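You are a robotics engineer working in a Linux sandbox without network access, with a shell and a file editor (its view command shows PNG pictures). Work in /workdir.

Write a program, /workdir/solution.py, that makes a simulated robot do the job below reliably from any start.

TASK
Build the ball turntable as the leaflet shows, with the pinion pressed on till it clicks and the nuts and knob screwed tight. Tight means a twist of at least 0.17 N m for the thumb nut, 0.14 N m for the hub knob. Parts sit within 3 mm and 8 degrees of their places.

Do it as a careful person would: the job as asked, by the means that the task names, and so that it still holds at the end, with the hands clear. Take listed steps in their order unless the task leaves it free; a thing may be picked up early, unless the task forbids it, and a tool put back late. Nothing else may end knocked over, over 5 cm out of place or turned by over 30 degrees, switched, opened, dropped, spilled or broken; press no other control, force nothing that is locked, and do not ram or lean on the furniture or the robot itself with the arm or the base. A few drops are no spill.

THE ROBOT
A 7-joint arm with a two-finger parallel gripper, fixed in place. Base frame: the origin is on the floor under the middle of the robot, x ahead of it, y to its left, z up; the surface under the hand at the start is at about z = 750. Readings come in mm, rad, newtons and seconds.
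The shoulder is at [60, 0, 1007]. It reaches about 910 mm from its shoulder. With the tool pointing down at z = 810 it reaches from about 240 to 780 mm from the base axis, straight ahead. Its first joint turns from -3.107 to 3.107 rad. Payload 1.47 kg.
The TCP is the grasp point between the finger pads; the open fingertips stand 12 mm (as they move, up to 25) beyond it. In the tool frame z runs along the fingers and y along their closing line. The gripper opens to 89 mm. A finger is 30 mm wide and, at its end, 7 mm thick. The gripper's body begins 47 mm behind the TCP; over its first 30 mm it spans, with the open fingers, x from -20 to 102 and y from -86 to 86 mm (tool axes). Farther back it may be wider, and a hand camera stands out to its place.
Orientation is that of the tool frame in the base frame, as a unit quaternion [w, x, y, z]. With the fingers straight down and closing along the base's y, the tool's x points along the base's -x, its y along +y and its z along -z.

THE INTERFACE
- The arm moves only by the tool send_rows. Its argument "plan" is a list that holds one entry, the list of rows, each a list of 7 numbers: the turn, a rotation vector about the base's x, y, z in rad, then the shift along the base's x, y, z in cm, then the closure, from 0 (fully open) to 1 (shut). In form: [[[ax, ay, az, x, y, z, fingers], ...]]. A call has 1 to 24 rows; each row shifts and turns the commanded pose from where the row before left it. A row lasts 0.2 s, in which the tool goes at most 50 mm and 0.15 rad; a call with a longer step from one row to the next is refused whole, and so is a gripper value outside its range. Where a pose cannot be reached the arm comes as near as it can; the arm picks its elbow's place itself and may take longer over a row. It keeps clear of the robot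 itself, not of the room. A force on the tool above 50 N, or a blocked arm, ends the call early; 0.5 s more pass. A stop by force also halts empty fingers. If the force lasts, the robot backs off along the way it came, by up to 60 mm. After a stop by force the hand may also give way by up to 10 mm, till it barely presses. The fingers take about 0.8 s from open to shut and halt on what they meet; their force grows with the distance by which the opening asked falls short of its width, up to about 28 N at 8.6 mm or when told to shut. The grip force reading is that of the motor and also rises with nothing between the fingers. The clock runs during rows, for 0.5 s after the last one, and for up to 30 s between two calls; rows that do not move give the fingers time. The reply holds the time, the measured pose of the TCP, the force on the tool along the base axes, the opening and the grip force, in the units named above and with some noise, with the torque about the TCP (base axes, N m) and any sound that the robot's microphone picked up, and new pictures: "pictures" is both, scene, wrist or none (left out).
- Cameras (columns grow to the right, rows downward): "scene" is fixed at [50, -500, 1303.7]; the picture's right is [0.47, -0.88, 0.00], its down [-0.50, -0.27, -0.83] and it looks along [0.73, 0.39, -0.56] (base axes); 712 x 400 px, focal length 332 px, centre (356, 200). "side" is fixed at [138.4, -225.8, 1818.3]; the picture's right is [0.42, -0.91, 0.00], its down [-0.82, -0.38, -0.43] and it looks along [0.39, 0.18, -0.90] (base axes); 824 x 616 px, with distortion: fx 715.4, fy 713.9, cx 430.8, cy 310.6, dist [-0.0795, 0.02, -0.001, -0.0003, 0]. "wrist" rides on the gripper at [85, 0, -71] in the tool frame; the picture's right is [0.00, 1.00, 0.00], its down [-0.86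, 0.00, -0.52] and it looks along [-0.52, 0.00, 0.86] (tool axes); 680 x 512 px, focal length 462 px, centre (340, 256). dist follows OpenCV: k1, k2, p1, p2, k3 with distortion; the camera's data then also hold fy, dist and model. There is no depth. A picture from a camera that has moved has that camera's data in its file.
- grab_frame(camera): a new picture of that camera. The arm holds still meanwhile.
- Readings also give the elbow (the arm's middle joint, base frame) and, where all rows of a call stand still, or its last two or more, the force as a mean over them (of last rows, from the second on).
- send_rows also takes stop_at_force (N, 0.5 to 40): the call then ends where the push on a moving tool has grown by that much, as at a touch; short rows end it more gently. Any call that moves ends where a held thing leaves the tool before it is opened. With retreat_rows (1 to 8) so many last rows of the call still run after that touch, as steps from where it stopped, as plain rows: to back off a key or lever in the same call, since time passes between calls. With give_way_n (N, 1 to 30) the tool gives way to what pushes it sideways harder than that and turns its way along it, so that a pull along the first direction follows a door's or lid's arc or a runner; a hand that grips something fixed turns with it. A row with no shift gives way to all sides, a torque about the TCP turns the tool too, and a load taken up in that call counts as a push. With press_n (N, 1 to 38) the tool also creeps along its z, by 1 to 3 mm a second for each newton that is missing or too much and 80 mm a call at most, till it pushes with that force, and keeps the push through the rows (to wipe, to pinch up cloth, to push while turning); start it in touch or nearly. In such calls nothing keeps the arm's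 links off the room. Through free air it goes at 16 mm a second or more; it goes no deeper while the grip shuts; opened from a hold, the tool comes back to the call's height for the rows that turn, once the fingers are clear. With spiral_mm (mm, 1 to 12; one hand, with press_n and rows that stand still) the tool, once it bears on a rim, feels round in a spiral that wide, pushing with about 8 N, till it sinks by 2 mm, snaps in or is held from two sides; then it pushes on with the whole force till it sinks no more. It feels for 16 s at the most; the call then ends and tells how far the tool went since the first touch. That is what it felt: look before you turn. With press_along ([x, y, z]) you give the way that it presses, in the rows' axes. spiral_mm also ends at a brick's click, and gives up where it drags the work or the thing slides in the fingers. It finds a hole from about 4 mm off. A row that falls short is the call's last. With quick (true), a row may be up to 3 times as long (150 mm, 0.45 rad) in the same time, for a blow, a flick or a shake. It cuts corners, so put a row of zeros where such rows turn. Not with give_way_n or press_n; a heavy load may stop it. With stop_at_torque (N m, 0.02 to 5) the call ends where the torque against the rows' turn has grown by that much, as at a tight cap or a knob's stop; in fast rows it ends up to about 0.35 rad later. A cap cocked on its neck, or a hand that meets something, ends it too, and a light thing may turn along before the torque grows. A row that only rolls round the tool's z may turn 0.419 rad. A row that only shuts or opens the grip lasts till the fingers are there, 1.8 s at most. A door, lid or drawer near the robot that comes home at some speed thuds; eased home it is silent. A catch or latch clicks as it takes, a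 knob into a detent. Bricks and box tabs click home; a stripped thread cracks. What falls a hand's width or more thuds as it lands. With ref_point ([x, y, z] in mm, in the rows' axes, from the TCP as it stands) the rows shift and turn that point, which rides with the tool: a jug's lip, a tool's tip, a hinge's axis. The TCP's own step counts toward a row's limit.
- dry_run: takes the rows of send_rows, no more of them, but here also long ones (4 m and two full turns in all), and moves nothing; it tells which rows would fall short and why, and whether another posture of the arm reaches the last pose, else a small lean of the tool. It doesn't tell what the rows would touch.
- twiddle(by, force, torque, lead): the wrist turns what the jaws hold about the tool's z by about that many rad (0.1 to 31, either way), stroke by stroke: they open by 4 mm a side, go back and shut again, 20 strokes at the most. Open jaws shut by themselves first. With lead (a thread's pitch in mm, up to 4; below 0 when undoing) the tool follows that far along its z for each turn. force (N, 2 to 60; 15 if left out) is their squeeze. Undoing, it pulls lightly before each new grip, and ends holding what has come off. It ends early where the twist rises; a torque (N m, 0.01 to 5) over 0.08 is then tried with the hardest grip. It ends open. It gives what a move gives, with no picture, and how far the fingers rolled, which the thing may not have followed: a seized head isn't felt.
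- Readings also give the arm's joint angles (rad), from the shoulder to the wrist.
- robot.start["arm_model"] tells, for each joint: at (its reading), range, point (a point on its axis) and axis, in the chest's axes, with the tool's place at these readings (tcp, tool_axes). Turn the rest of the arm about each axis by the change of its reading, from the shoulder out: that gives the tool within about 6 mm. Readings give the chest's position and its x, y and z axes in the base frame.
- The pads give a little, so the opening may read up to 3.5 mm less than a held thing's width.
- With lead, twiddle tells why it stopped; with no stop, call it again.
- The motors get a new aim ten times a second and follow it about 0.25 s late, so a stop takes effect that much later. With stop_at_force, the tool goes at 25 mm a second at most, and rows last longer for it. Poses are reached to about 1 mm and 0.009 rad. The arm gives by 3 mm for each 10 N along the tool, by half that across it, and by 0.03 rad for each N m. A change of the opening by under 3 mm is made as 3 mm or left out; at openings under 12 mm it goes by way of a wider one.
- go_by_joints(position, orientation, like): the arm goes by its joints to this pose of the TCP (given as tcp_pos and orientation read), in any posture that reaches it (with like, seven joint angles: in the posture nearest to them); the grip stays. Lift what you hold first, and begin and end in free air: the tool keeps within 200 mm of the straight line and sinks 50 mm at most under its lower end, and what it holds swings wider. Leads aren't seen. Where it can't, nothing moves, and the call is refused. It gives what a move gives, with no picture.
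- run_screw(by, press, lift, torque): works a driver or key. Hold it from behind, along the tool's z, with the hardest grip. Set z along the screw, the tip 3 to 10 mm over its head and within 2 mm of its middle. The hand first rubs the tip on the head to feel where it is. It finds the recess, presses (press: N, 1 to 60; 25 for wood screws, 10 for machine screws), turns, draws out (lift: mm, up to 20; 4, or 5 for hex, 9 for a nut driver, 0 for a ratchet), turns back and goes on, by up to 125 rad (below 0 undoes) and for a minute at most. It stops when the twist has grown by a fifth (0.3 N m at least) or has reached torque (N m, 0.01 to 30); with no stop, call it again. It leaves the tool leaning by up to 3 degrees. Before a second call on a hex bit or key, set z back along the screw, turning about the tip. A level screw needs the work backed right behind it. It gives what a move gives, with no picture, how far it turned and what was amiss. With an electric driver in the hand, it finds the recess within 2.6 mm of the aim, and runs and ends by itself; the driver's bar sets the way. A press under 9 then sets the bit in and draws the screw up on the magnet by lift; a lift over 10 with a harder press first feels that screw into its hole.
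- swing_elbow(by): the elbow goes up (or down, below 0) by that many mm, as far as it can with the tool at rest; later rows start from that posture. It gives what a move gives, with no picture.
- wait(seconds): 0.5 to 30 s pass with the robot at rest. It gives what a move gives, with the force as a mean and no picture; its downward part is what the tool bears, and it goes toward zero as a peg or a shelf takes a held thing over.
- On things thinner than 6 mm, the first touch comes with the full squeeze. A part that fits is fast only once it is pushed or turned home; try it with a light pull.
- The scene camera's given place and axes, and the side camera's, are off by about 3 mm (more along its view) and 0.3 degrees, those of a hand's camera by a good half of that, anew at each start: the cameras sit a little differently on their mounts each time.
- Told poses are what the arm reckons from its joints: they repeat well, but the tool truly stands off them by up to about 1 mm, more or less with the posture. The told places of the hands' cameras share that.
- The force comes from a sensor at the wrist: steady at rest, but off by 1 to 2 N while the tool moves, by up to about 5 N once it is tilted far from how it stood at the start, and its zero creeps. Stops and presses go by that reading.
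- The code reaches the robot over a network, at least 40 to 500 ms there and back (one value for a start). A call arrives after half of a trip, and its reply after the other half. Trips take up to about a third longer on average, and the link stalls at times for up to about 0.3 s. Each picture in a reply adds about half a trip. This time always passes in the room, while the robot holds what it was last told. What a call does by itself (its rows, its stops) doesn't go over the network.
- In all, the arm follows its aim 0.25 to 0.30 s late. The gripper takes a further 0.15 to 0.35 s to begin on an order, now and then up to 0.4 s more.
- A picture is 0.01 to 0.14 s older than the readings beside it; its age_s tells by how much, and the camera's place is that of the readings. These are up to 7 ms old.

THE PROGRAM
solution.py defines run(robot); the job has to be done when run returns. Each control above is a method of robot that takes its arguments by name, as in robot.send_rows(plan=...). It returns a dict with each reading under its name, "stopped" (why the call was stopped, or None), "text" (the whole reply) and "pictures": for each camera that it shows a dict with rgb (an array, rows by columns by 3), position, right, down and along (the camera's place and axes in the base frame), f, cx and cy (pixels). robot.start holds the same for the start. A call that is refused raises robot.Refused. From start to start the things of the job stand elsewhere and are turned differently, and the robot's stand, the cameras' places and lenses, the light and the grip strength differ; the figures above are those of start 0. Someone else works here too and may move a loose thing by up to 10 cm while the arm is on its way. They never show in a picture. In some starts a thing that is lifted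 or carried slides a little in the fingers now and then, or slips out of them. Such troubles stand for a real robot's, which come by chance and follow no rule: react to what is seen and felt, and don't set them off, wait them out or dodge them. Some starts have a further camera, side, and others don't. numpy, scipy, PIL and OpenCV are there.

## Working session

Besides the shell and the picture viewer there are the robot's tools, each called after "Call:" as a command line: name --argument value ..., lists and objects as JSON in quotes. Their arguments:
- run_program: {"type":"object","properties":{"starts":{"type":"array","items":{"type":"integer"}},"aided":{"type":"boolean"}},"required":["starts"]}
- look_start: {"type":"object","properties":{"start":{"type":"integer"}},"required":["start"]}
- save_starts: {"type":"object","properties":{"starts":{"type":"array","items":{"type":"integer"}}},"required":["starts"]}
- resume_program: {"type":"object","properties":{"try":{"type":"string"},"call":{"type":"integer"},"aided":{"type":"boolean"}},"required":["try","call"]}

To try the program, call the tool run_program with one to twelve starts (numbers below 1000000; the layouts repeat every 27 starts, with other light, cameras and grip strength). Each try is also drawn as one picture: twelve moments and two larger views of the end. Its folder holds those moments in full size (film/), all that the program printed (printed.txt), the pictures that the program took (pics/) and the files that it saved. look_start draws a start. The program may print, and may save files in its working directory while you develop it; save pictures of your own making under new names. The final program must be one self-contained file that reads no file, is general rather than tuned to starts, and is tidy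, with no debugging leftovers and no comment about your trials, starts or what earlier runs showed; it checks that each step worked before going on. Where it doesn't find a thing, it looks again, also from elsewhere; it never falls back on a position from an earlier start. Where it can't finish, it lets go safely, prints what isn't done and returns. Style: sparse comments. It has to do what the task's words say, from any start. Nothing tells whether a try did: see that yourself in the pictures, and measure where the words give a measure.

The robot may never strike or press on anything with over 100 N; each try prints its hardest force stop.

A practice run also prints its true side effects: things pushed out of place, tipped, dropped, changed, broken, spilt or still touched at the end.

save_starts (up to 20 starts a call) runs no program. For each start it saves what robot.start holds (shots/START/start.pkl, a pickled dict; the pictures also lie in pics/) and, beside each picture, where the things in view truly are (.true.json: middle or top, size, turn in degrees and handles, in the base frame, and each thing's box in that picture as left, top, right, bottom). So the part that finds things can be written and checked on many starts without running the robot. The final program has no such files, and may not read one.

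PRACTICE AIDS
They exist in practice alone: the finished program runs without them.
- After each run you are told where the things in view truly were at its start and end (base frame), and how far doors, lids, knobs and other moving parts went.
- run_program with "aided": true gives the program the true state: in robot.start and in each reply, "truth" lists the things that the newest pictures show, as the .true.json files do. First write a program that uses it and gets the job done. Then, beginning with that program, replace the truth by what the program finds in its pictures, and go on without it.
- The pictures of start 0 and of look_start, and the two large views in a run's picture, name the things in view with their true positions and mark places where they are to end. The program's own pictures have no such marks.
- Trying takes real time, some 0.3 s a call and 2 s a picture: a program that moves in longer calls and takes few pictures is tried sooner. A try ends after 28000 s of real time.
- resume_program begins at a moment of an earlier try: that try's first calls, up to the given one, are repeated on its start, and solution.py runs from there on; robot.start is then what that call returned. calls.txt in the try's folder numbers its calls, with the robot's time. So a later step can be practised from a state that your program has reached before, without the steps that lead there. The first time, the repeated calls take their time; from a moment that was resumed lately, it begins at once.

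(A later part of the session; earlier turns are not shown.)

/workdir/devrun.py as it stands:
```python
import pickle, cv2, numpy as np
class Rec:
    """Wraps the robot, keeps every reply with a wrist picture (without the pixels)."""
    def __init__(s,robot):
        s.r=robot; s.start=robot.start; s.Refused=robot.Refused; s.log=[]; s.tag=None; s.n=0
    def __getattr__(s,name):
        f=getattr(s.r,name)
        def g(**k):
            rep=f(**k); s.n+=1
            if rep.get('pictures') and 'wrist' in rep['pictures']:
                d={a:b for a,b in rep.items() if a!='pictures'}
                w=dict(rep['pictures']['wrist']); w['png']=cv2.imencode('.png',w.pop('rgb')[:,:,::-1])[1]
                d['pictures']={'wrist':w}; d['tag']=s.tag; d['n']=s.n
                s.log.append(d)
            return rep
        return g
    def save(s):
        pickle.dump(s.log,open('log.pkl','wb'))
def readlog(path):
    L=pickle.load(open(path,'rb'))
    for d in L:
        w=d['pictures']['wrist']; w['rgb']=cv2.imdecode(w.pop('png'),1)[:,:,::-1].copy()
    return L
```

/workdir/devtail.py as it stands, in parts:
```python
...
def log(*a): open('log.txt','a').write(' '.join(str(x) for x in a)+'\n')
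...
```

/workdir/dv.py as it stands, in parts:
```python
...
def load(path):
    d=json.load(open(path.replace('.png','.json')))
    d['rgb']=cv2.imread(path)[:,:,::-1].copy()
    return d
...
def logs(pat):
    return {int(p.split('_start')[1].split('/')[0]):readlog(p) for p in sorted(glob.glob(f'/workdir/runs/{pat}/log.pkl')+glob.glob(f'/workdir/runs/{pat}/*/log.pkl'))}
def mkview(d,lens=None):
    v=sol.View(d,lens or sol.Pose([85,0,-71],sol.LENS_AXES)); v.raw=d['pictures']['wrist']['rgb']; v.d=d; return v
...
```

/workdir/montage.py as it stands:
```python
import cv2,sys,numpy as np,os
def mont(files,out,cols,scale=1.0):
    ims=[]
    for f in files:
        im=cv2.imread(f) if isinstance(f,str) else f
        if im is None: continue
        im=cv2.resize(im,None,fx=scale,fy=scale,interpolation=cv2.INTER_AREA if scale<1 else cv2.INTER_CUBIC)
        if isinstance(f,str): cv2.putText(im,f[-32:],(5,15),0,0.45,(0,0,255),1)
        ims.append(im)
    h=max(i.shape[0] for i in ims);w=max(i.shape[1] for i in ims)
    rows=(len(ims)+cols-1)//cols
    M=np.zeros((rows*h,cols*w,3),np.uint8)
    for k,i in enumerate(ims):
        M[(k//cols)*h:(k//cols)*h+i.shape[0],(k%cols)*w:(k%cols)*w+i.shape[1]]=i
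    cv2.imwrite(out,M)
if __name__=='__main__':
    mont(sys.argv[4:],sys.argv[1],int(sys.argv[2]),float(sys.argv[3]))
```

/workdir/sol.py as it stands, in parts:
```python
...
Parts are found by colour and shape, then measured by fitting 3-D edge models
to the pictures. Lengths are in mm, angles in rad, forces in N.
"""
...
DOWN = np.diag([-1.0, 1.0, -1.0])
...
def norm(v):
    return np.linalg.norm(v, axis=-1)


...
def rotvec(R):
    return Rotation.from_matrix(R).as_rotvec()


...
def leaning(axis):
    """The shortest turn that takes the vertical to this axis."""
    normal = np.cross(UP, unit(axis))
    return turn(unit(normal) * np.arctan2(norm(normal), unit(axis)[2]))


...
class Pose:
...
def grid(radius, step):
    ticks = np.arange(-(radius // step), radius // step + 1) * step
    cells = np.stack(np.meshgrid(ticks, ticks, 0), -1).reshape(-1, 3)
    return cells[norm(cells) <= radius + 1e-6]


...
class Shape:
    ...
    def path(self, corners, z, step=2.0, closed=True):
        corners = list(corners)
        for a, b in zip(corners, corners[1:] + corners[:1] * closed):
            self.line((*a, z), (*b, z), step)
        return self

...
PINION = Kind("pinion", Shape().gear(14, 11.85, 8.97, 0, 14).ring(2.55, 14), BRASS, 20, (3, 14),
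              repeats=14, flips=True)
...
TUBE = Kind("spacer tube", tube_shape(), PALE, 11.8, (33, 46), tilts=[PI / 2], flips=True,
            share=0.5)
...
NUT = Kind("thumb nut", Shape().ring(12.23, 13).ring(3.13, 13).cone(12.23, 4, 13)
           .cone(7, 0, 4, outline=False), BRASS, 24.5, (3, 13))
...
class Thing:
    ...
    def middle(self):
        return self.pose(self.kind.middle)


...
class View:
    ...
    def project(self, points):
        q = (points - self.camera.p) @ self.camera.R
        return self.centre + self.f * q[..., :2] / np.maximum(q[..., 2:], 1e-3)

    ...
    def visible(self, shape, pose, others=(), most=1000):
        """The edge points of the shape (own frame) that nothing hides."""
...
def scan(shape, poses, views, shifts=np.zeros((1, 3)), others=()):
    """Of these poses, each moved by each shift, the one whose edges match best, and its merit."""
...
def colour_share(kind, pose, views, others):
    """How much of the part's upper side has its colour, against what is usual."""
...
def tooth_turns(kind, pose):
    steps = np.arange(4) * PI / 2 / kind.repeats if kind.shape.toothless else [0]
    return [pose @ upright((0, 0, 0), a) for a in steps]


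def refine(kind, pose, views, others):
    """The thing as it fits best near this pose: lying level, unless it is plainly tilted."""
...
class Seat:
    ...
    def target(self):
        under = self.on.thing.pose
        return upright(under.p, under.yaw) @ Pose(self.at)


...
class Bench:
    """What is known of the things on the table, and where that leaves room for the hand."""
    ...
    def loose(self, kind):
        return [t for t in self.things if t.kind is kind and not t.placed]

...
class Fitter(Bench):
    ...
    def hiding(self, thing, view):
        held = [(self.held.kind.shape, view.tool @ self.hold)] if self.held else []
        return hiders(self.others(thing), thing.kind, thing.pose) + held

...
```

Call:
run_program --starts '[8,21,3,9,24,23,25,2,10,14,0,54]'

```text
start 8: the program ran to its end; ended at 1167 s after 317 calls; force stops 0; side effects: none; picture: runs/015_start8/film.png
truly, at the start (base frame, mm): pancake stepper middle [445.0, 525.0, 773.0], turned 121.0 degrees; double gear middle [586.0, 475.0, 765.0], turned -163.0 degrees; ball bearing middle [568.0, 415.0, 767.0], turned -90.0 degrees; big gear middle [658.0, 358.0, 774.0], turned -90.0 degrees; spacer tube middle [435.0, 240.0, 756.0], turned 86.0 degrees; spacer tube middle [685.0, 434.0, 779.0], turned -90.0 degrees; bridge plate middle [538.0, 355.0, 767.0], turned 0.0 degrees; round platter middle [666.0, -16.0, 766.0], turned -92.0 degrees; ball stand middle [735.0, -140.0, 768.0], turned 163.0 degrees; practice ball middle [507.0, 6.0, 776.0], turned 115.0 degrees; ball stand middle [627.0, -132.0, 771.0], turned -90.0 degrees; practice ball middle [317.0, -118.0, 770.0], turned 110.0 degrees; ball stand middle [559.0, -132.0, 771.0], turned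 -90.0 degrees; practice ball middle [499.0, -79.0, 776.0], turned -178.0 degrees; thumb nut middle [682.0, 230.0, 762.0], turned -90.0 degrees; thumb nut middle [682.0, 175.0, 762.0], turned -90.0 degrees
truly, at the end (base frame, mm): pancake stepper middle [580.0, 225.0, 786.0], turned -90.0 degrees; double gear middle [580.0, 187.0, 804.0], turned -169.0 degrees; ball bearing middle [580.0, 140.0, 799.0], turned -105.0 degrees; big gear middle [580.0, 140.0, 821.0], turned -120.0 degrees; spacer tube middle [622.0, 186.0, 791.0], turned -180.0 degrees; spacer tube middle [538.0, 187.0, 791.0], turned -138.0 degrees; bridge plate middle [580.0, 186.0, 816.0], turned 0.0 degrees; round platter middle [666.0, -16.0, 766.0], turned -92.0 degrees; ball stand middle [736.0, -139.0, 768.0], turned 163.0 degrees; practice ball middle [507.0, 6.0, 776.0], turned 115.0 degrees; ball stand middle [627.0, -132.0, 771.0], turned -90.0 degrees; practice ball middle [317.0, -118.0, 770.0], turned 110.0 degrees; ball stand middle [559.0, -132.0, 771.0], turned -90.0 degrees; practice ball middle [499.0, -79.0, 776.0], turned -178.0 degrees; thumb nut middle [682.0, 230.0, 762.0], turned -90.0 degrees; thumb nut middle [538.0, 187.0, 825.0], turned 114.0 degrees
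thumb nut: it isn't where it was seen
thumb nut: it isn't where it was seen
thumb nut: it isn't where it was seen
thumb nut: it is nowhere to be seen
thumb nut: it is nowhere to be seen
thumb nut: it is nowhere to be seen
thumb nut: it is nowhere to be seen
thumb nut: it is nowhere to be seen
thumb nut: it is nowhere to be seen
thumb nut: it is nowhere to be seen
Stopped at thumb nut: it is nowhere to be seen. Not done: thumb nut, platter, knob, ball stand, ball stand, ball stand, ball, ball, ball.

start 21: the program ran to its end; ended at 1796 s after 463 calls; force stops 0; side effects: tt ball0 on the floor; tt ball2 on the floor; picture: runs/015_start21/film.png
truly, at the start (base frame, mm): pancake stepper middle [492.0, 331.0, 772.0], turned -45.0 degrees; double gear middle [635.0, 396.0, 765.0], turned -62.0 degrees; ball bearing middle [618.0, 315.0, 767.0], turned -90.0 degrees; big gear middle [705.0, 240.0, 774.0], turned 9.0 degrees; spacer tube middle [735.0, 380.0, 779.0], turned -90.0 degrees; spacer tube middle [533.0, 153.0, 779.0], turned -31.0 degrees; bridge plate middle [588.0, 255.0, 767.0], turned 0.0 degrees; round platter middle [690.0, -112.0, 766.0], turned -90.0 degrees; ball stand middle [779.0, -254.0, 769.0], turned -8.0 degrees; practice ball middle [517.0, -47.0, 776.0], turned 64.0 degrees; ball stand middle [677.0, -232.0, 771.0], turned -90.0 degrees; practice ball middle [435.0, -142.0, 770.0], turned -24.0 degrees; ball stand middle [573.0, -213.0, 771.0], turned 21.0 degrees; practice ball middle [441.0, -281.0, 770.0], turned -115.0 degrees; thumb nut middle [732.0, 114.0, 762.0], turned -65.0 degrees; thumb nut middle [739.0, 57.0, 762.0], turned -85.0 degrees
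truly, at the end (base frame, mm): pancake stepper middle [630.0, 125.0, 786.0], turned -90.0 degrees; double gear middle [630.0, 87.0, 804.0], turned -99.0 degrees; ball bearing middle [630.0, 41.0, 799.0], turned -120.0 degrees; big gear middle [630.0, 41.0, 821.0], turned -23.0 degrees; spacer tube middle [672.0, 87.0, 791.0], turned -92.0 degrees; spacer tube middle [588.0, 87.0, 791.0], turned -91.0 degrees; bridge plate middle [630.0, 87.0, 816.0], turned 0.0 degrees; round platter middle [630.0, 41.0, 850.0], turned -91.0 degrees; ball stand middle [676.0, 39.0, 861.0], turned 1.0 degrees; practice ball middle [-1299.0, -287.0, 20.0], turned -49.0 degrees; ball stand middle [606.0, 1.0, 861.0], turned -91.0 degrees; practice ball middle [608.0, 81.0, 894.0], turned -11.0 degrees; ball stand middle [608.0, 81.0, 861.0], turned 139.0 degrees; practice ball middle [-428.0, -354.0, 20.0], turned -84.0 degrees; thumb nut middle [672.0, 87.0, 825.0], turned 2.0 degrees; thumb nut middle [588.0, 87.0, 825.0], turned -49.0 degrees
ball: the fingers missed it
ball: the fingers missed it
ball: it slipped out of the fingers
ball: the fingers missed it
ball: the fingers missed it
ball: it slipped out of the fingers
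ball: the fingers missed it
ball: it slipped out of the fingers
ball: it isn't where it was seen
ball: it is nowhere to be seen
ball: it is nowhere to be seen
ball: it is nowhere to be seen
ball: it is nowhere to be seen
ball: it is nowhere to be seen
Stopped at ball: it is nowhere to be seen. Not done: ball, ball.

start 3: the program ran to its end; ended at 1632 s after 490 calls; force stops 0; side effects: none; picture: runs/015_start3/film.png
truly, at the start (base frame, mm): pancake stepper middle [466.0, 514.0, 774.0], turned -167.0 degrees; double gear middle [612.0, 507.0, 765.0], turned -139.0 degrees; ball bearing middle [568.0, 415.0, 767.0], turned -90.0 degrees; big gear middle [658.0, 358.0, 774.0], turned -90.0 degrees; spacer tube middle [518.0, 294.0, 779.0], turned 76.0 degrees; spacer tube middle [487.0, 313.0, 779.0], turned -131.0 degrees; bridge plate middle [538.0, 355.0, 767.0], turned 0.0 degrees; round platter middle [640.0, -12.0, 766.0], turned -90.0 degrees; ball stand middle [741.0, -117.0, 768.0], turned 25.0 degrees; practice ball middle [492.0, 30.0, 777.0], turned -90.0 degrees; ball stand middle [530.0, -69.0, 771.0], turned -91.0 degrees; practice ball middle [361.0, -53.0, 770.0], turned 36.0 degrees; ball stand middle [559.0, -132.0, 771.0], turned -90.0 degrees; practice ball middle [395.0, -158.0, 770.0], turned 133.0 degrees; thumb nut middle [689.0, 252.0, 762.0], turned -10.0 degrees; thumb nut middle [682.0, 175.0, 762.0], turned -90.0 degrees
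truly, at the end (base frame, mm): pancake stepper middle [580.0, 225.0, 786.0], turned -90.0 degrees; double gear middle [580.0, 187.0, 804.0], turned -161.0 degrees; ball bearing middle [580.0, 141.0, 799.0], turned -119.0 degrees; big gear middle [580.0, 141.0, 821.0], turned -120.0 degrees; spacer tube middle [539.0, 187.0, 791.0], turned -43.0 degrees; spacer tube middle [622.0, 187.0, 791.0], turned -70.0 degrees; bridge plate middle [580.0, 187.0, 816.0], turned 0.0 degrees; round platter middle [640.0, -11.0, 766.0], turned -90.0 degrees; ball stand middle [741.0, -117.0, 768.0], turned 24.0 degrees; practice ball middle [492.0, 31.0, 777.0], turned -90.0 degrees; ball stand middle [530.0, -68.0, 771.0], turned -91.0 degrees; practice ball middle [361.0, -53.0, 770.0], turned 36.0 degrees; ball stand middle [559.0, -131.0, 771.0], turned -90.0 degrees; practice ball middle [395.0, -158.0, 770.0], turned 133.0 degrees; thumb nut middle [395.0, 187.0, 756.0], turned -46.0 degrees; thumb nut middle [538.0, 187.0, 826.0], turned -37.0 degrees
double gear: the fingers missed it
double gear: it isn't where it was seen
thumb nut: it doesn't get tight
thumb nut: it doesn't meet its thread
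thumb nut: it doesn't meet its thread
thumb nut: it doesn't meet its thread
thumb nut: it doesn't meet its thread
thumb nut: it doesn't meet its thread
thumb nut: it doesn't meet its thread
thumb nut: it doesn't meet its thread
thumb nut: it doesn't meet its thread
thumb nut: it doesn't meet its thread
Stopped at thumb nut: it doesn't meet its thread. Not done: thumb nut, thumb nut, platter, knob, ball stand, ball stand, ball stand, ball, ball, ball.

start 9: the program ran to its end; ended at 942 s after 208 calls; force stops 0; side effects: none; picture: runs/015_start9/film.png
truly, at the start (base frame, mm): pancake stepper middle [511.0, 241.0, 773.0], turned 108.0 degrees; double gear middle [602.0, 175.0, 765.0], turned -90.0 degrees; ball bearing middle [568.0, 115.0, 767.0], turned -90.0 degrees; big gear middle [658.0, 58.0, 774.0], turned -90.0 degrees; spacer tube middle [496.0, 20.0, 779.0], turned 170.0 degrees; spacer tube middle [460.0, 18.0, 779.0], turned -66.0 degrees; bridge plate middle [538.0, 55.0, 767.0], turned 0.0 degrees; round platter middle [640.0, -312.0, 766.0], turned -90.0 degrees; ball stand middle [690.0, -479.0, 769.0], turned -97.0 degrees; practice ball middle [492.0, -270.0, 777.0], turned -90.0 degrees; ball stand middle [627.0, -432.0, 771.0], turned -90.0 degrees; practice ball middle [333.0, -429.0, 770.0], turned 167.0 degrees; ball stand middle [540.0, -440.0, 771.0], turned -48.0 degrees; practice ball middle [410.0, -356.0, 770.0], turned 81.0 degrees; thumb nut middle [682.0, -70.0, 762.0], turned -90.0 degrees; thumb nut middle [682.0, -114.0, 762.0], turned 114.0 degrees
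truly, at the end (base frame, mm): pancake stepper middle [581.0, -76.0, 786.0], turned -90.0 degrees; double gear middle [580.0, -114.0, 804.0], turned -15.0 degrees; ball bearing middle [580.0, -160.0, 799.0], turned -105.0 degrees; big gear middle [658.0, 58.0, 774.0], turned -90.0 degrees; spacer tube middle [496.0, 20.0, 779.0], turned 170.0 degrees; spacer tube middle [460.0, 18.0, 779.0], turned -66.0 degrees; bridge plate middle [538.0, 55.0, 767.0], turned 0.0 degrees; round platter middle [640.0, -312.0, 766.0], turned -90.0 degrees; ball stand middle [690.0, -479.0, 769.0], turned -97.0 degrees; practice ball middle [492.0, -270.0, 777.0], turned -90.0 degrees; ball stand middle [627.0, -432.0, 771.0], turned -90.0 degrees; practice ball middle [333.0, -429.0, 770.0], turned 167.0 degrees; ball stand middle [540.0, -440.0, 771.0], turned -48.0 degrees; practice ball middle [410.0, -356.0, 770.0], turned 81.0 degrees; thumb nut middle [682.0, -70.0, 762.0], turned -90.0 degrees; thumb nut middle [682.0, -114.0, 762.0], turned 114.0 degrees
pinion: it isn't where it was seen
pinion: it isn't where it was seen
pinion: it isn't where it was seen
pinion: it is nowhere to be seen
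pinion: it is nowhere to be seen
pinion: it is nowhere to be seen
pinion: it is nowhere to be seen
pinion: it is nowhere to be seen
pinion: it is nowhere to be seen
pinion: it is nowhere to be seen
Stopped at pinion: it is nowhere to be seen. Not done: pinion, big gear, spacer tube, spacer tube, bridge, thumb nut, thumb nut, platter, knob, ball stand, ball stand, ball stand, ball, ball, ball.

start 24: the program ran to its end; ended at 924 s after 237 calls; force stops 0; side effects: none; picture: runs/015_start24/film.png
truly, at the start (base frame, mm): pancake stepper middle [473.0, 253.0, 772.0], turned 34.0 degrees; double gear middle [602.0, 175.0, 765.0], turned -90.0 degrees; ball bearing middle [568.0, 115.0, 767.0], turned -90.0 degrees; big gear middle [658.0, 58.0, 774.0], turned -90.0 degrees; spacer tube middle [685.0, 180.0, 779.0], turned -90.0 degrees; spacer tube middle [685.0, 134.0, 779.0], turned -90.0 degrees; bridge plate middle [538.0, 55.0, 767.0], turned 0.0 degrees; round platter middle [640.0, -312.0, 766.0], turned -90.0 degrees; ball stand middle [705.0, -450.0, 771.0], turned 90.0 degrees; practice ball middle [459.0, -63.0, 776.0], turned -165.0 degrees; ball stand middle [526.0, -365.0, 771.0], turned -174.0 degrees; practice ball middle [411.0, -436.0, 770.0], turned -148.0 degrees; ball stand middle [568.0, -431.0, 771.0], turned 57.0 degrees; practice ball middle [567.0, -510.0, 770.0], turned 83.0 degrees; thumb nut middle [682.0, -70.0, 762.0], turned -90.0 degrees; thumb nut middle [682.0, -125.0, 762.0], turned -90.0 degrees
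truly, at the end (base frame, mm): pancake stepper middle [580.0, -75.0, 786.0], turned -90.0 degrees; double gear middle [580.0, -113.0, 804.0], turned 15.0 degrees; ball bearing middle [580.0, -160.0, 799.0], turned -60.0 degrees; big gear middle [658.0, 58.0, 774.0], turned -90.0 degrees; spacer tube middle [685.0, 180.0, 779.0], turned -90.0 degrees; spacer tube middle [685.0, 134.0, 779.0], turned -90.0 degrees; bridge plate middle [538.0, 55.0, 767.0], turned 0.0 degrees; round platter middle [640.0, -312.0, 766.0], turned -90.0 degrees; ball stand middle [705.0, -450.0, 771.0], turned 90.0 degrees; practice ball middle [459.0, -63.0, 776.0], turned -165.0 degrees; ball stand middle [526.0, -365.0, 771.0], turned -174.0 degrees; practice ball middle [411.0, -436.0, 770.0], turned -148.0 degrees; ball stand middle [568.0, -431.0, 771.0], turned 57.0 degrees; practice ball middle [567.0, -510.0, 770.0], turned 83.0 degrees; thumb nut middle [682.0, -70.0, 762.0], turned -90.0 degrees; thumb nut middle [682.0, -125.0, 762.0], turned -90.0 degrees
bearing: it doesn't go on
pinion: the hand met something
pinion: it isn't where it was seen
pinion: it isn't where it was seen
pinion: it isn't where it was seen
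pinion: it is nowhere to be seen
pinion: it is nowhere to be seen
pinion: it is nowhere to be seen
pinion: it is nowhere to be seen
pinion: it isn't where it was seen
pinion: it is nowhere to be seen
Stopped at pinion: it is nowhere to be seen. Not done: pinion, big gear, spacer tube, spacer tube, bridge, thumb nut, thumb nut, platter, knob, ball stand, ball stand, ball stand, ball, ball, ball.

start 23: the program ran to its end; ended at 1167 s after 326 calls; force stops 0; side effects: none; picture: runs/015_start23/film.png
truly, at the start (base frame, mm): pancake stepper middle [384.0, 241.0, 768.0], turned -123.0 degrees; double gear middle [603.0, 412.0, 765.0], turned -72.0 degrees; ball bearing middle [568.0, 315.0, 767.0], turned -90.0 degrees; big gear middle [658.0, 258.0, 774.0], turned -90.0 degrees; spacer tube middle [677.0, 372.0, 779.0], turned -72.0 degrees; spacer tube middle [685.0, 334.0, 779.0], turned -90.0 degrees; bridge plate middle [538.0, 255.0, 767.0], turned 0.0 degrees; round platter middle [640.0, -112.0, 766.0], turned -90.0 degrees; ball stand middle [719.0, -249.0, 771.0], turned 4.0 degrees; practice ball middle [515.0, -83.0, 776.0], turned 69.0 degrees; ball stand middle [627.0, -232.0, 771.0], turned -90.0 degrees; practice ball middle [433.0, -286.0, 770.0], turned 4.0 degrees; ball stand middle [559.0, -232.0, 771.0], turned -90.0 degrees; practice ball middle [405.0, -154.0, 770.0], turned -25.0 degrees; thumb nut middle [687.0, 183.0, 762.0], turned 29.0 degrees; thumb nut middle [682.0, 75.0, 762.0], turned -90.0 degrees
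truly, at the end (base frame, mm): pancake stepper middle [580.0, 125.0, 786.0], turned -90.0 degrees; double gear middle [580.0, 87.0, 804.0], turned -93.0 degrees; ball bearing middle [580.0, 40.0, 799.0], turned -121.0 degrees; big gear middle [580.0, 40.0, 821.0], turned -108.0 degrees; spacer tube middle [538.0, 87.0, 791.0], turned -159.0 degrees; spacer tube middle [622.0, 87.0, 791.0], turned 0.0 degrees; bridge plate middle [580.0, 86.0, 816.0], turned 0.0 degrees; round platter middle [640.0, -112.0, 766.0], turned -90.0 degrees; ball stand middle [719.0, -249.0, 771.0], turned 4.0 degrees; practice ball middle [515.0, -83.0, 776.0], turned 69.0 degrees; ball stand middle [627.0, -232.0, 771.0], turned -90.0 degrees; practice ball middle [433.0, -286.0, 770.0], turned 4.0 degrees; ball stand middle [559.0, -232.0, 771.0], turned -90.0 degrees; practice ball middle [405.0, -154.0, 770.0], turned -25.0 degrees; thumb nut middle [687.0, 183.0, 762.0], turned 29.0 degrees; thumb nut middle [538.0, 87.0, 825.0], turned 102.0 degrees
thumb nut: it isn't where it was seen
thumb nut: it isn't where it was seen
thumb nut: it isn't where it was seen
thumb nut: it is nowhere to be seen
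thumb nut: it is nowhere to be seen
thumb nut: it is nowhere to be seen
thumb nut: it is nowhere to be seen
thumb nut: it is nowhere to be seen
thumb nut: it is nowhere to be seen
thumb nut: it is nowhere to be seen
Stopped at thumb nut: it is nowhere to be seen. Not done: thumb nut, platter, knob, ball stand, ball stand, ball stand, ball, ball, ball.

start 25: the program ran to its end; ended at 1088 s after 316 calls; force stops 0; side effects: none; picture: runs/015_start25/film.png
truly, at the start (base frame, mm): pancake stepper middle [341.0, 107.0, 768.0], turned -72.0 degrees; double gear middle [553.0, 233.0, 765.0], turned -148.0 degrees; ball bearing middle [568.0, 165.0, 767.0], turned -90.0 degrees; big gear middle [658.0, 108.0, 774.0], turned -90.0 degrees; spacer tube middle [685.0, 230.0, 779.0], turned -90.0 degrees; spacer tube middle [685.0, 184.0, 779.0], turned -90.0 degrees; bridge plate middle [538.0, 105.0, 767.0], turned 0.0 degrees; round platter middle [640.0, -262.0, 766.0], turned -90.0 degrees; ball stand middle [705.0, -368.0, 771.0], turned -39.0 degrees; practice ball middle [464.0, -29.0, 776.0], turned -18.0 degrees; ball stand middle [523.0, -256.0, 771.0], turned 83.0 degrees; practice ball middle [346.0, -319.0, 770.0], turned -42.0 degrees; ball stand middle [559.0, -382.0, 771.0], turned -90.0 degrees; practice ball middle [394.0, -400.0, 770.0], turned 54.0 degrees; thumb nut middle [682.0, -20.0, 762.0], turned -90.0 degrees; thumb nut middle [682.0, -75.0, 762.0], turned -90.0 degrees
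truly, at the end (base frame, mm): pancake stepper middle [581.0, -25.0, 786.0], turned -90.0 degrees; double gear middle [580.0, -63.0, 804.0], turned -172.0 degrees; ball bearing middle [580.0, -110.0, 799.0], turned -120.0 degrees; big gear middle [580.0, -110.0, 821.0], turned -121.0 degrees; spacer tube middle [538.0, -63.0, 791.0], turned -101.0 degrees; spacer tube middle [622.0, -64.0, 791.0], turned -160.0 degrees; bridge plate middle [580.0, -63.0, 816.0], turned -1.0 degrees; round platter middle [580.0, -110.0, 850.0], turned 30.0 degrees; ball stand middle [627.0, -110.0, 861.0], turned 5.0 degrees; practice ball middle [557.0, -69.0, 894.0], turned -63.0 degrees; ball stand middle [557.0, -69.0, 861.0], turned -157.0 degrees; practice ball middle [557.0, -149.0, 894.0], turned 2.0 degrees; ball stand middle [557.0, -149.0, 861.0], turned -46.0 degrees; practice ball middle [627.0, -110.0, 894.0], turned 53.0 degrees; thumb nut middle [538.0, -63.0, 825.0], turned -37.0 degrees; thumb nut middle [622.0, -63.0, 825.0], turned 99.0 degrees
The turntable is built.

start 2: the program ran to its end; ended at 1402 s after 350 calls; force stops 0; side effects: none; picture: runs/015_start2/film.png
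truly, at the start (base frame, mm): pancake stepper middle [484.0, 338.0, 773.0], turned -148.0 degrees; double gear middle [602.0, 275.0, 765.0], turned -90.0 degrees; ball bearing middle [568.0, 215.0, 767.0], turned -90.0 degrees; big gear middle [658.0, 138.0, 774.0], turned -22.0 degrees; spacer tube middle [685.0, 280.0, 779.0], turned -90.0 degrees; spacer tube middle [677.0, 244.0, 779.0], turned -141.0 degrees; bridge plate middle [538.0, 155.0, 767.0], turned 0.0 degrees; round platter middle [675.0, -226.0, 766.0], turned -93.0 degrees; ball stand middle [737.0, -379.0, 768.0], turned 17.0 degrees; practice ball middle [492.0, -170.0, 777.0], turned -90.0 degrees; ball stand middle [627.0, -332.0, 771.0], turned -90.0 degrees; practice ball middle [377.0, -366.0, 770.0], turned -92.0 degrees; ball stand middle [559.0, -332.0, 771.0], turned -90.0 degrees; practice ball middle [345.0, -275.0, 770.0], turned -104.0 degrees; thumb nut middle [682.0, 30.0, 762.0], turned -90.0 degrees; thumb nut middle [682.0, -25.0, 762.0], turned -90.0 degrees
truly, at the end (base frame, mm): pancake stepper middle [580.0, 25.0, 786.0], turned -90.0 degrees; double gear middle [580.0, -13.0, 804.0], turned -120.0 degrees; ball bearing middle [580.0, -60.0, 799.0], turned -105.0 degrees; big gear middle [580.0, -59.0, 821.0], turned -38.0 degrees; spacer tube middle [622.0, -13.0, 791.0], turned -112.0 degrees; spacer tube middle [538.0, -13.0, 791.0], turned 146.0 degrees; bridge plate middle [581.0, -14.0, 816.0], turned 0.0 degrees; round platter middle [675.0, -226.0, 766.0], turned -93.0 degrees; ball stand middle [737.0, -379.0, 768.0], turned 17.0 degrees; practice ball middle [492.0, -170.0, 777.0], turned -90.0 degrees; ball stand middle [627.0, -332.0, 771.0], turned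 -90.0 degrees; practice ball middle [377.0, -366.0, 770.0], turned -92.0 degrees; ball stand middle [559.0, -332.0, 771.0], turned -90.0 degrees; practice ball middle [345.0, -275.0, 770.0], turned -104.0 degrees; thumb nut middle [538.0, -13.0, 825.0], turned 145.0 degrees; thumb nut middle [622.0, -13.0, 826.0], turned -155.0 degrees
thumb nut: it slipped out of the fingers
thumb nut: it doesn't get tight
thumb nut: it isn't where it was seen
thumb nut: it is nowhere to be seen
thumb nut: it is nowhere to be seen
thumb nut: it isn't where it was seen
thumb nut: it is nowhere to be seen
thumb nut: it is nowhere to be seen
thumb nut: it is nowhere to be seen
thumb nut: it is nowhere to be seen
thumb nut: it is nowhere to be seen
Stopped at thumb nut: it is nowhere to be seen. Not done: thumb nut, platter, knob, ball stand, ball stand, ball stand, ball, ball, ball.

start 10: the program ran to its end; ended at 747 s after 194 calls; force stops 0; side effects: none; picture: runs/015_start10/film.png
truly, at the start (base frame, mm): pancake stepper middle [394.0, 191.0, 768.0], turned 13.0 degrees; double gear middle [579.0, 291.0, 765.0], turned -57.0 degrees; ball bearing middle [568.0, 215.0, 767.0], turned -90.0 degrees; big gear middle [658.0, 158.0, 774.0], turned -90.0 degrees; spacer tube middle [685.0, 280.0, 779.0], turned -90.0 degrees; spacer tube middle [685.0, 234.0, 779.0], turned -90.0 degrees; bridge plate middle [538.0, 155.0, 767.0], turned 0.0 degrees; round platter middle [640.0, -212.0, 766.0], turned -90.0 degrees; ball stand middle [694.0, -383.0, 769.0], turned 149.0 degrees; practice ball middle [461.0, -1.0, 776.0], turned -68.0 degrees; ball stand middle [637.0, -315.0, 771.0], turned -116.0 degrees; practice ball middle [394.0, -218.0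, 770.0], turned -12.0 degrees; ball stand middle [573.0, -354.0, 771.0], turned -172.0 degrees; practice ball middle [444.0, -385.0, 770.0], turned -110.0 degrees; thumb nut middle [682.0, 30.0, 762.0], turned -90.0 degrees; thumb nut middle [682.0, -25.0, 762.0], turned -90.0 degrees
truly, at the end (base frame, mm): pancake stepper middle [581.0, 25.0, 786.0], turned -90.0 degrees; double gear middle [580.0, -13.0, 804.0], turned -71.0 degrees; ball bearing middle [580.0, -60.0, 799.0], turned -120.0 degrees; big gear middle [581.0, -60.0, 821.0], turned -120.0 degrees; spacer tube middle [685.0, 280.0, 779.0], turned -90.0 degrees; spacer tube middle [538.0, -14.0, 791.0], turned 158.0 degrees; bridge plate middle [538.0, 155.0, 767.0], turned 0.0 degrees; round platter middle [640.0, -212.0, 766.0], turned -90.0 degrees; ball stand middle [694.0, -383.0, 769.0], turned 149.0 degrees; practice ball middle [461.0, -1.0, 776.0], turned -68.0 degrees; ball stand middle [637.0, -315.0, 771.0], turned -116.0 degrees; practice ball middle [394.0, -218.0, 770.0], turned -12.0 degrees; ball stand middle [573.0, -354.0, 771.0], turned -172.0 degrees; practice ball middle [444.0, -385.0, 770.0], turned -110.0 degrees; thumb nut middle [682.0, 30.0, 762.0], turned -90.0 degrees; thumb nut middle [682.0, -25.0, 762.0], turned -90.0 degrees
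spacer tube: it isn't where it was seen
spacer tube: it isn't where it was seen
spacer tube: it isn't where it was seen
spacer tube: it isn't where it was seen
spacer tube: it isn't where it was seen
spacer tube: it isn't where it was seen
spacer tube: it isn't where it was seen
spacer tube: the arm didn't get there
spacer tube: the arm didn't get there
spacer tube: the arm didn't get there
spacer tube: the arm didn't get there
Stopped at spacer tube: the arm didn't get there. Not done: spacer tube, bridge, thumb nut, thumb nut, platter, knob, ball stand, ball stand, ball stand, ball, ball, ball.

start 14: the program ran to its end; ended at 373 s after 120 calls; force stops 0; side effects: none; picture: runs/015_start14/film.png
truly, at the start (base frame, mm): pancake stepper middle [375.0, 289.0, 768.0], turned -53.0 degrees; double gear middle [627.0, 371.0, 765.0], turned 179.0 degrees; ball bearing middle [568.0, 315.0, 767.0], turned -90.0 degrees; big gear middle [658.0, 258.0, 774.0], turned -90.0 degrees; spacer tube middle [685.0, 380.0, 779.0], turned -90.0 degrees; spacer tube middle [685.0, 334.0, 779.0], turned -90.0 degrees; bridge plate middle [538.0, 255.0, 767.0], turned 0.0 degrees; round platter middle [640.0, -112.0, 766.0], turned -90.0 degrees; ball stand middle [691.0, -284.0, 768.0], turned -43.0 degrees; practice ball middle [509.0, -110.0, 776.0], turned 83.0 degrees; ball stand middle [611.0, -228.0, 771.0], turned 178.0 degrees; practice ball middle [311.0, -165.0, 770.0], turned 101.0 degrees; ball stand middle [543.0, -215.0, 771.0], turned -89.0 degrees; practice ball middle [472.0, -185.0, 776.0], turned -155.0 degrees; thumb nut middle [682.0, 130.0, 762.0], turned -90.0 degrees; thumb nut middle [682.0, 75.0, 762.0], turned -90.0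 degrees
truly, at the end (base frame, mm): pancake stepper middle [581.0, 125.0, 786.0], turned -90.0 degrees; double gear middle [580.0, 86.0, 804.0], turned 89.0 degrees; ball bearing middle [580.0, 40.0, 799.0], turned -120.0 degrees; big gear middle [580.0, 40.0, 821.0], turned -120.0 degrees; spacer tube middle [685.0, 380.0, 779.0], turned -90.0 degrees; spacer tube middle [538.0, 87.0, 791.0], turned -156.0 degrees; bridge plate middle [538.0, 255.0, 767.0], turned 0.0 degrees; round platter middle [640.0, -112.0, 766.0], turned -90.0 degrees; ball stand middle [691.0, -284.0, 768.0], turned -43.0 degrees; practice ball middle [509.0, -110.0, 776.0], turned 83.0 degrees; ball stand middle [611.0, -228.0, 771.0], turned 177.0 degrees; practice ball middle [311.0, -165.0, 770.0], turned 101.0 degrees; ball stand middle [543.0, -215.0, 771.0], turned -89.0 degrees; practice ball middle [472.0, -185.0, 776.0], turned -155.0 degrees; thumb nut middle [682.0, 130.0, 762.0], turned -90.0 degrees; thumb nut middle [682.0, 75.0, 762.0], turned -90.0 degrees
spacer tube: it isn't where it was seen
spacer tube: it isn't where it was seen
spacer tube: it is out of reach
spacer tube: it is out of reach
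spacer tube: it is out of reach
spacer tube: it is out of reach
spacer tube: it is out of reach
spacer tube: it is out of reach
spacer tube: it is out of reach
spacer tube: it is out of reach
spacer tube: it is out of reach
Stopped at spacer tube: it is out of reach. Not done: spacer tube, bridge, thumb nut, thumb nut, platter, knob, ball stand, ball stand, ball stand, ball, ball, ball.

start 0: the program ran to its end; ended at 1164 s after 339 calls; force stops 0; side effects: none; picture: runs/015_start0/film.png
truly, at the start (base frame, mm): pancake stepper middle [395.0, 332.0, 768.0], turned 64.0 degrees; double gear middle [556.0, 279.0, 765.0], turned -17.0 degrees; ball bearing middle [568.0, 215.0, 767.0], turned -90.0 degrees; big gear middle [658.0, 158.0, 774.0], turned -90.0 degrees; spacer tube middle [685.0, 280.0, 779.0], turned -90.0 degrees; spacer tube middle [501.0, 77.0, 779.0], turned 43.0 degrees; bridge plate middle [538.0, 155.0, 767.0], turned 0.0 degrees; round platter middle [640.0, -212.0, 766.0], turned -90.0 degrees; ball stand middle [695.0, -332.0, 771.0], turned -90.0 degrees; practice ball middle [459.0, -102.0, 776.0], turned -44.0 degrees; ball stand middle [611.0, -339.0, 771.0], turned 176.0 degrees; practice ball middle [409.0, -408.0, 770.0], turned 13.0 degrees; ball stand middle [550.0, -346.0, 771.0], turned -36.0 degrees; practice ball middle [502.0, -275.0, 776.0], turned -154.0 degrees; thumb nut middle [682.0, 30.0, 762.0], turned -90.0 degrees; thumb nut middle [682.0, -25.0, 762.0], turned -90.0 degrees
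truly, at the end (base frame, mm): pancake stepper middle [580.0, 25.0, 786.0], turned -90.0 degrees; double gear middle [581.0, -13.0, 804.0], turned -38.0 degrees; ball bearing middle [581.0, -60.0, 799.0], turned -107.0 degrees; big gear middle [581.0, -59.0, 821.0], turned -105.0 degrees; spacer tube middle [623.0, -13.0, 791.0], turned -134.0 degrees; spacer tube middle [538.0, -13.0, 791.0], turned 37.0 degrees; bridge plate middle [580.0, -13.0, 816.0], turned 0.0 degrees; round platter middle [581.0, -59.0, 850.0], turned -91.0 degrees; ball stand middle [627.0, -61.0, 861.0], turned -2.0 degrees; practice ball middle [558.0, -18.0, 894.0], turned -150.0 degrees; ball stand middle [558.0, -18.0, 861.0], turned -96.0 degrees; practice ball middle [557.0, -98.0, 894.0], turned -32.0 degrees; ball stand middle [557.0, -98.0, 861.0], turned 40.0 degrees; practice ball middle [627.0, -61.0, 894.0], turned -155.0 degrees; thumb nut middle [622.0, -13.0, 825.0], turned 160.0 degrees; thumb nut middle [538.0, -13.0, 825.0], turned 100.0 degrees
platter: it slipped out of the fingers
The turntable is built.

start 54: the program ran to its end; ended at 1125 s after 226 calls; force stops 0; side effects: none; picture: runs/015_start54/film.png
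truly, at the start (base frame, mm): pancake stepper middle [395.0, 332.0, 768.0], turned 64.0 degrees; double gear middle [556.0, 279.0, 765.0], turned -17.0 degrees; ball bearing middle [568.0, 215.0, 767.0], turned -90.0 degrees; big gear middle [658.0, 158.0, 774.0], turned -90.0 degrees; spacer tube middle [685.0, 280.0, 779.0], turned -90.0 degrees; spacer tube middle [501.0, 77.0, 779.0], turned 43.0 degrees; bridge plate middle [538.0, 155.0, 767.0], turned 0.0 degrees; round platter middle [640.0, -212.0, 766.0], turned -90.0 degrees; ball stand middle [695.0, -332.0, 771.0], turned -90.0 degrees; practice ball middle [459.0, -102.0, 776.0], turned -44.0 degrees; ball stand middle [611.0, -339.0, 771.0], turned 176.0 degrees; practice ball middle [409.0, -408.0, 770.0], turned 13.0 degrees; ball stand middle [550.0, -346.0, 771.0], turned -36.0 degrees; practice ball middle [502.0, -275.0, 776.0], turned -154.0 degrees; thumb nut middle [682.0, 30.0, 762.0], turned -90.0 degrees; thumb nut middle [682.0, -25.0, 762.0], turned -90.0 degrees
truly, at the end (base frame, mm): pancake stepper middle [581.0, 24.0, 786.0], turned -90.0 degrees; double gear middle [580.0, -13.0, 804.0], turned -52.0 degrees; ball bearing middle [581.0, -60.0, 799.0], turned -147.0 degrees; big gear middle [658.0, 158.0, 774.0], turned -90.0 degrees; spacer tube middle [685.0, 280.0, 779.0], turned -90.0 degrees; spacer tube middle [501.0, 77.0, 779.0], turned 43.0 degrees; bridge plate middle [538.0, 155.0, 767.0], turned 0.0 degrees; round platter middle [640.0, -212.0, 766.0], turned -90.0 degrees; ball stand middle [695.0, -332.0, 771.0], turned -90.0 degrees; practice ball middle [459.0, -102.0, 776.0], turned -44.0 degrees; ball stand middle [611.0, -339.0, 771.0], turned 176.0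 degrees; practice ball middle [409.0, -408.0, 770.0], turned 13.0 degrees; ball stand middle [550.0, -346.0, 771.0], turned -36.0 degrees; practice ball middle [502.0, -275.0, 776.0], turned -154.0 degrees; thumb nut middle [682.0, 30.0, 762.0], turned -90.0 degrees; thumb nut middle [682.0, -25.0, 762.0], turned -90.0 degrees
pinion: it isn't where it was seen
pinion: it isn't where it was seen
pinion: it isn't where it was seen
pinion: it isn't where it was seen
pinion: it is nowhere to be seen
pinion: it is nowhere to be seen
pinion: it is nowhere to be seen
pinion: it is nowhere to be seen
pinion: it is nowhere to be seen
pinion: it is nowhere to be seen
Stopped at pinion: it is nowhere to be seen. Not done: pinion, big gear, spacer tube, spacer tube, bridge, thumb nut, thumb nut, platter, knob, ball stand, ball stand, ball stand, ball, ball, ball.
```

```bash
cd /workdir && cat > tr.sh <<'E'
# usage: tr.sh run start [before] [after] [nth]
f=runs/$1_start$2/log.txt
n=$(grep -n TROUBLE $f | sed -n "${5:-1}p" | cut -d: -f1)
a=$((n-${3:-8})); [ $a -lt 1 ] && a=1
echo "--- start $2"; sed -n "${a},$((n+${4:-0}))p" $f | cut -c1-${W:-200}
E
for s in 8 9 23 10 14 54; do sh tr.sh 015 $s 5; done; for s in 8 9 23 10 14 54; do grep -m1 LIST runs/015_start$s/log.txt | tr ';' '\n' | grep 'nut\|pinion\|tube' | tr '\n' ';'; echo; done
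```

```text
--- start 8
  #170  9  pic t=577 [494.6 161.2 892.5] F [-1.1  0.7 -0.7] gap 88.9  
    at_seat thumb nut [-0.2  0.1 -0.3] [537.9 186.  818.2] t[-0.  0.] y-60.4 m 0.71
DONE thumb nut t=577 cpu=77
== thumb nut
  #171  8  pic t=580 [640.  205.6 880.6] F [-1.   0.8 -0.7] gap 88.9  
TROUBLE in measure it isn't where it was seen
--- start 9
  #61  10  pic t=158 [ 555.  -157.4  871.2] F [ 0.2 -0.1  0.1] gap 88.7  
    at_seat double gear [-0.  -0.1  0. ] [ 580.3 -113.7  795.1] t[-0.1  0. ] y75.3 m 0.64
DONE double gear t=158 cpu=37
== pinion
  #62  12  pic t=161 [378.7  83.5 821.9] F [0.2 0.1 0.1] gap 88.7  
TROUBLE in measure it isn't where it was seen
--- start 23
  #178  9  pic t=546 [494.6 111.5 893.3] F [0.  0.2 0. ] gap 88.5  
    at_seat thumb nut [-0.1  0.3  0. ] [538.1  87.1 819.1] t[0. 0.] y-74.9 m 0.76
DONE thumb nut t=546 cpu=81
== thumb nut
  #179  9  pic t=549 [642.8 207.9 830. ] F [ 0.   0.4 -0.3] gap 88.5  
TROUBLE in measure it isn't where it was seen
--- start 10
  #92  8  pic t=239 [ 555.7 -104.   888.1] F [ 0.6 -0.9  0. ] gap 89.0  
    at_seat big gear [0.  0.  0.3] [580.3 -60.  803.4] t[-0.  0.] y-29.9 m 0.65
DONE big gear t=239 cpu=50
== spacer tube
  #93  12  pic t=243 [668.8 241.9 846.8] F [ 0.9 -1.1  0.4] gap 89.0  
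TROUBLE in measure it isn't where it was seen
--- start 14
  #90  8  pic t=243 [554.8  -4.3 888.4] F [ 0.8 -1.2  0.6] gap 88.8  
    at_seat big gear [-0.6 -0.  -0.1] [580.   39.7 802.4] t[-0.1 -0. ] y-29.7 m 0.64
DONE big gear t=243 cpu=43
== spacer tube
  #91  12  pic t=247 [669.9 339.  848. ] F [ 0.7 -1.5  0.6] gap 88.4  
TROUBLE in measure it isn't where it was seen
--- start 54
  #72  9  pic t=195 [556.2 -56.5 872. ] F [ 0.1 -0.5  0.1] gap 88.8  
    at_seat double gear [-0.1 -0.5 -0.4] [581.1 -13.4 795.3] t[-0. -0.] y-29.0 m 0.62
DONE double gear t=195 cpu=38
== pinion
  #73  11  pic t=199 [443.1 160.1 828. ] F [-0.1 -0.4  0.1] gap 88.8  
TROUBLE in measure it isn't where it was seen
LIST mb nut [682 174 763] t0 m0.82; mb nut [682 229 763] t0 m0.81; pinion [421 368 756] t0 m0.57; r tube [685 433 779] t0 m0.49; r tube [435 245 758] t90 m0.43;
LIST mb nut [682 -70 762] t0 m0.82; mb nut [ 683 -114  762] t0 m0.81; r tube [497  20 778] t0 m0.57; pinion [404 127 754] t0 m0.56; r tube [461  18 779] t0 m0.52;
 mb nut [681  75 764] t0 m0.79; mb nut [687 183 762] t0 m0.77; r tube [677 372 778] t0 m0.50; r tube [685 334 778] t0 m0.47; pinion [454 407 759] t27 m0.20;
 mb nut [682 -25 765] t0 m0.82; mb nut [682  30 763] t0 m0.81; r tube [693 285 780] t23 m0.64; r tube [685 234 780] t0 m0.57; pinion [454 254 757] t29 m0.27;
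 mb nut [682 130 763] t0 m0.81; mb nut [682  75 763] t0 m0.81; r tube [695 382 781] t25 m0.56; r tube [685 334 780] t0 m0.46; pinion [326 389 754] t0 m0.44;
 mb nut [684 -24 763] t0 m0.83; mb nut [684  31 764] t0 m0.82; r tube [503  78 779] t0 m0.66; pinion [468 204 760] t7 m0.63; r tube [687 282 779] t0 m0.48;
```

```bash
cd /workdir && cat > rp.py <<'E'
import sys,pickle; sys.path.insert(0,'/workdir')
import sol
from sol import *
import dv
from devrun import readlog
from montage import mont
np.set_printoptions(suppress=True,linewidth=200,precision=2)
KINDS={k.name:k for k in vars(sol).values() if isinstance(k,Kind)}
def P(po): return f'{po.p.round(1)} t{np.degrees(rotvec(leaning(po.R[:,2]*np.sign(po.R[2,2]+1e-9))))[:2].round(1)} y{np.degrees(po.yaw if po.R[2,2]>0 else Pose(R=po.R@DOWN).yaw):.1f}'+(' INV' if po.R[2,2]<-.1 else '')
class Run:
    def __init__(s,run,start):
        s.dir=f'/workdir/runs/{run}_start{start}'
        s.raw={d['n']:d for d in pickle.load(open(s.dir+'/log.pkl','rb'))}
        s.states=pickle.load(open(s.dir+'/states.pkl','rb'))
        s.lens=Pose(*s.states[-1]['lens'])
    def view(s,n):
        d=s.raw[n]; w=d['pictures']['wrist']
        if 'png' in w: w['rgb']=cv2.imdecode(w.pop('png'),1)[:,:,::-1].copy()
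        return dv.mkview(d,s.lens)
    def bench(s,n,what=None):
        """state last recorded at or before call n (not a trouble state)"""
        st=[x for x in s.states if x['n']<=n and not x['what'].startswith('trouble') and (what is None or x['what']==what)][-1]
        b=Fitter.__new__(Fitter); Bench.__init__(b); b.lens=s.lens; b.mistaken=[]
        for name,p,R,placed,merit in st['things']:
            t=Thing(KINDS[name],Pose(p,R),merit); t.placed=placed; b.things.append(t)
        for seat in b.seats:
            c=[t for t in b.things if t.placed and t.kind is seat.kind and not any(x.thing is t for x in b.seats)]
            if c and (not seat.on or seat.on.thing):
                t=min(c,key=lambda t:norm(t.pose.p-seat.target().p)) if seat.on else c[0]
                if not seat.on or norm(t.pose.p-seat.target().p)<10: seat.thing=t
        if st['held'] is not None: b.held=b.things[st['held']]; b.hold=Pose(*st['hold'])
        return b
def crop(v,p,half=30,size=300,items=(),text=''):
    uv=v.project(np.array(p,float)[None])[0]; s=v.f/((p-v.eye)@v.camera.R[:,2]); h=half*s; k=size/2/h
    M=np.array([[k,0,size/2-k*uv[0]],[0,k,size/2-k*uv[1]]])
    im=cv2.warpAffine(v.raw[:,:,::-1].copy(),M,(size,size),flags=cv2.INTER_CUBIC)
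    for j,(sh,po) in enumerate(items):
        Pn,_=v.visible(sh,po)
        for u in v.project(po(Pn))@M[:,:2].T+M[:,2]: cv2.circle(im,(int(u[0]*16),int(u[1]*16)),14,[(255,0,255),(0,255,0),(255,255,0)][j%3],-1,cv2.LINE_AA,4)
    cv2.putText(im,text,(3,14),0,.45,(0,0,255),1)
    return im
def nearest(b,kind,p): return min([t for t in b.things if t.kind is kind],key=lambda t:norm(t.middle[:2]-p[:2]))
E
cat > t1.py <<'E'
from rp import *
ims=[]
for s,n,k in [(8,171,NUT),(23,179,NUT),(9,62,PINION),(54,73,PINION),(10,93,TUBE),(14,91,TUBE)]:
    r=Run('015',s); v=r.view(n); b=r.bench(n)
    t=min(b.loose(k),key=lambda t:-t.merit); others=b.hiding(t,v)
    pose,m=scan(k.shape,tooth_turns(k,t.pose),[v],grid(12,.7),others); f=refine(k,pose,[v],others)
    print(s,P(t.pose),'scan',round(m,2),P(f.pose),f.merit,colour_share(k,f.pose,[v],others), v.hsv[tuple(v.project(f.pose((6,0,k.height))[None])[0].astype(int)[::-1])])
    ims.append(crop(v,t.middle,35,400,[(k.shape,t.pose),(k.shape,f.pose)],str(s)))
mont(ims,'pics/x.png',3)
E
python3 t1.py
```

```text
8 [681.6 229.3 756.3] t[-0. -0.] y-0.0 scan 0.75 [681.9 229.1 756.8] t[-0. -0.] y-0.0 0.09868409100231652 0.35919540229885055 [54.3   0.18  1.  ]
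23 [686.7 183.1 755.6] t[ 0. -0.] y-0.0 scan 0.72 [687.  183.6 757.7] t[ 0. -0.] y-0.1 0.17899806162700294 0.4885057471264368 [71.91  0.15  0.98]
9 [403.5 127.3 747.5] t[0. 0.] y7.3 scan 0.71 [405.  129.  747.6] t[ 7.8 -6.8] y7.2 0.17136139885873716 0.4924242424242424 [50.49  0.32  1.  ]
54 [468.8 203.3 753.5] t[-5.7 -4.3] y30.6 scan 0.69 [467.4 203.  754.1] t[-5.7 -4.3] y29.9 0.013393131992516585 0.13257575757575757 [65.9   0.15  0.93]
10 [700.1 290.9 759.2] t[ 14.  -18.6] y-0.6 scan 0.41 [696.8 289.7 761.1] t[ 12.6 -15.2] y0.8 0.07632473021183964 0.4230769230769231 [50.74  0.06  0.73]
14 [704.4 384.  759.8] t[  5.4 -24.3] y1.1 scan 0.39 [701.7 383.1 761.3] t[  4.5 -21.1] y1.2 0.08441509234488617 0.46153846153846156 [102.03   0.01   0.95]
```

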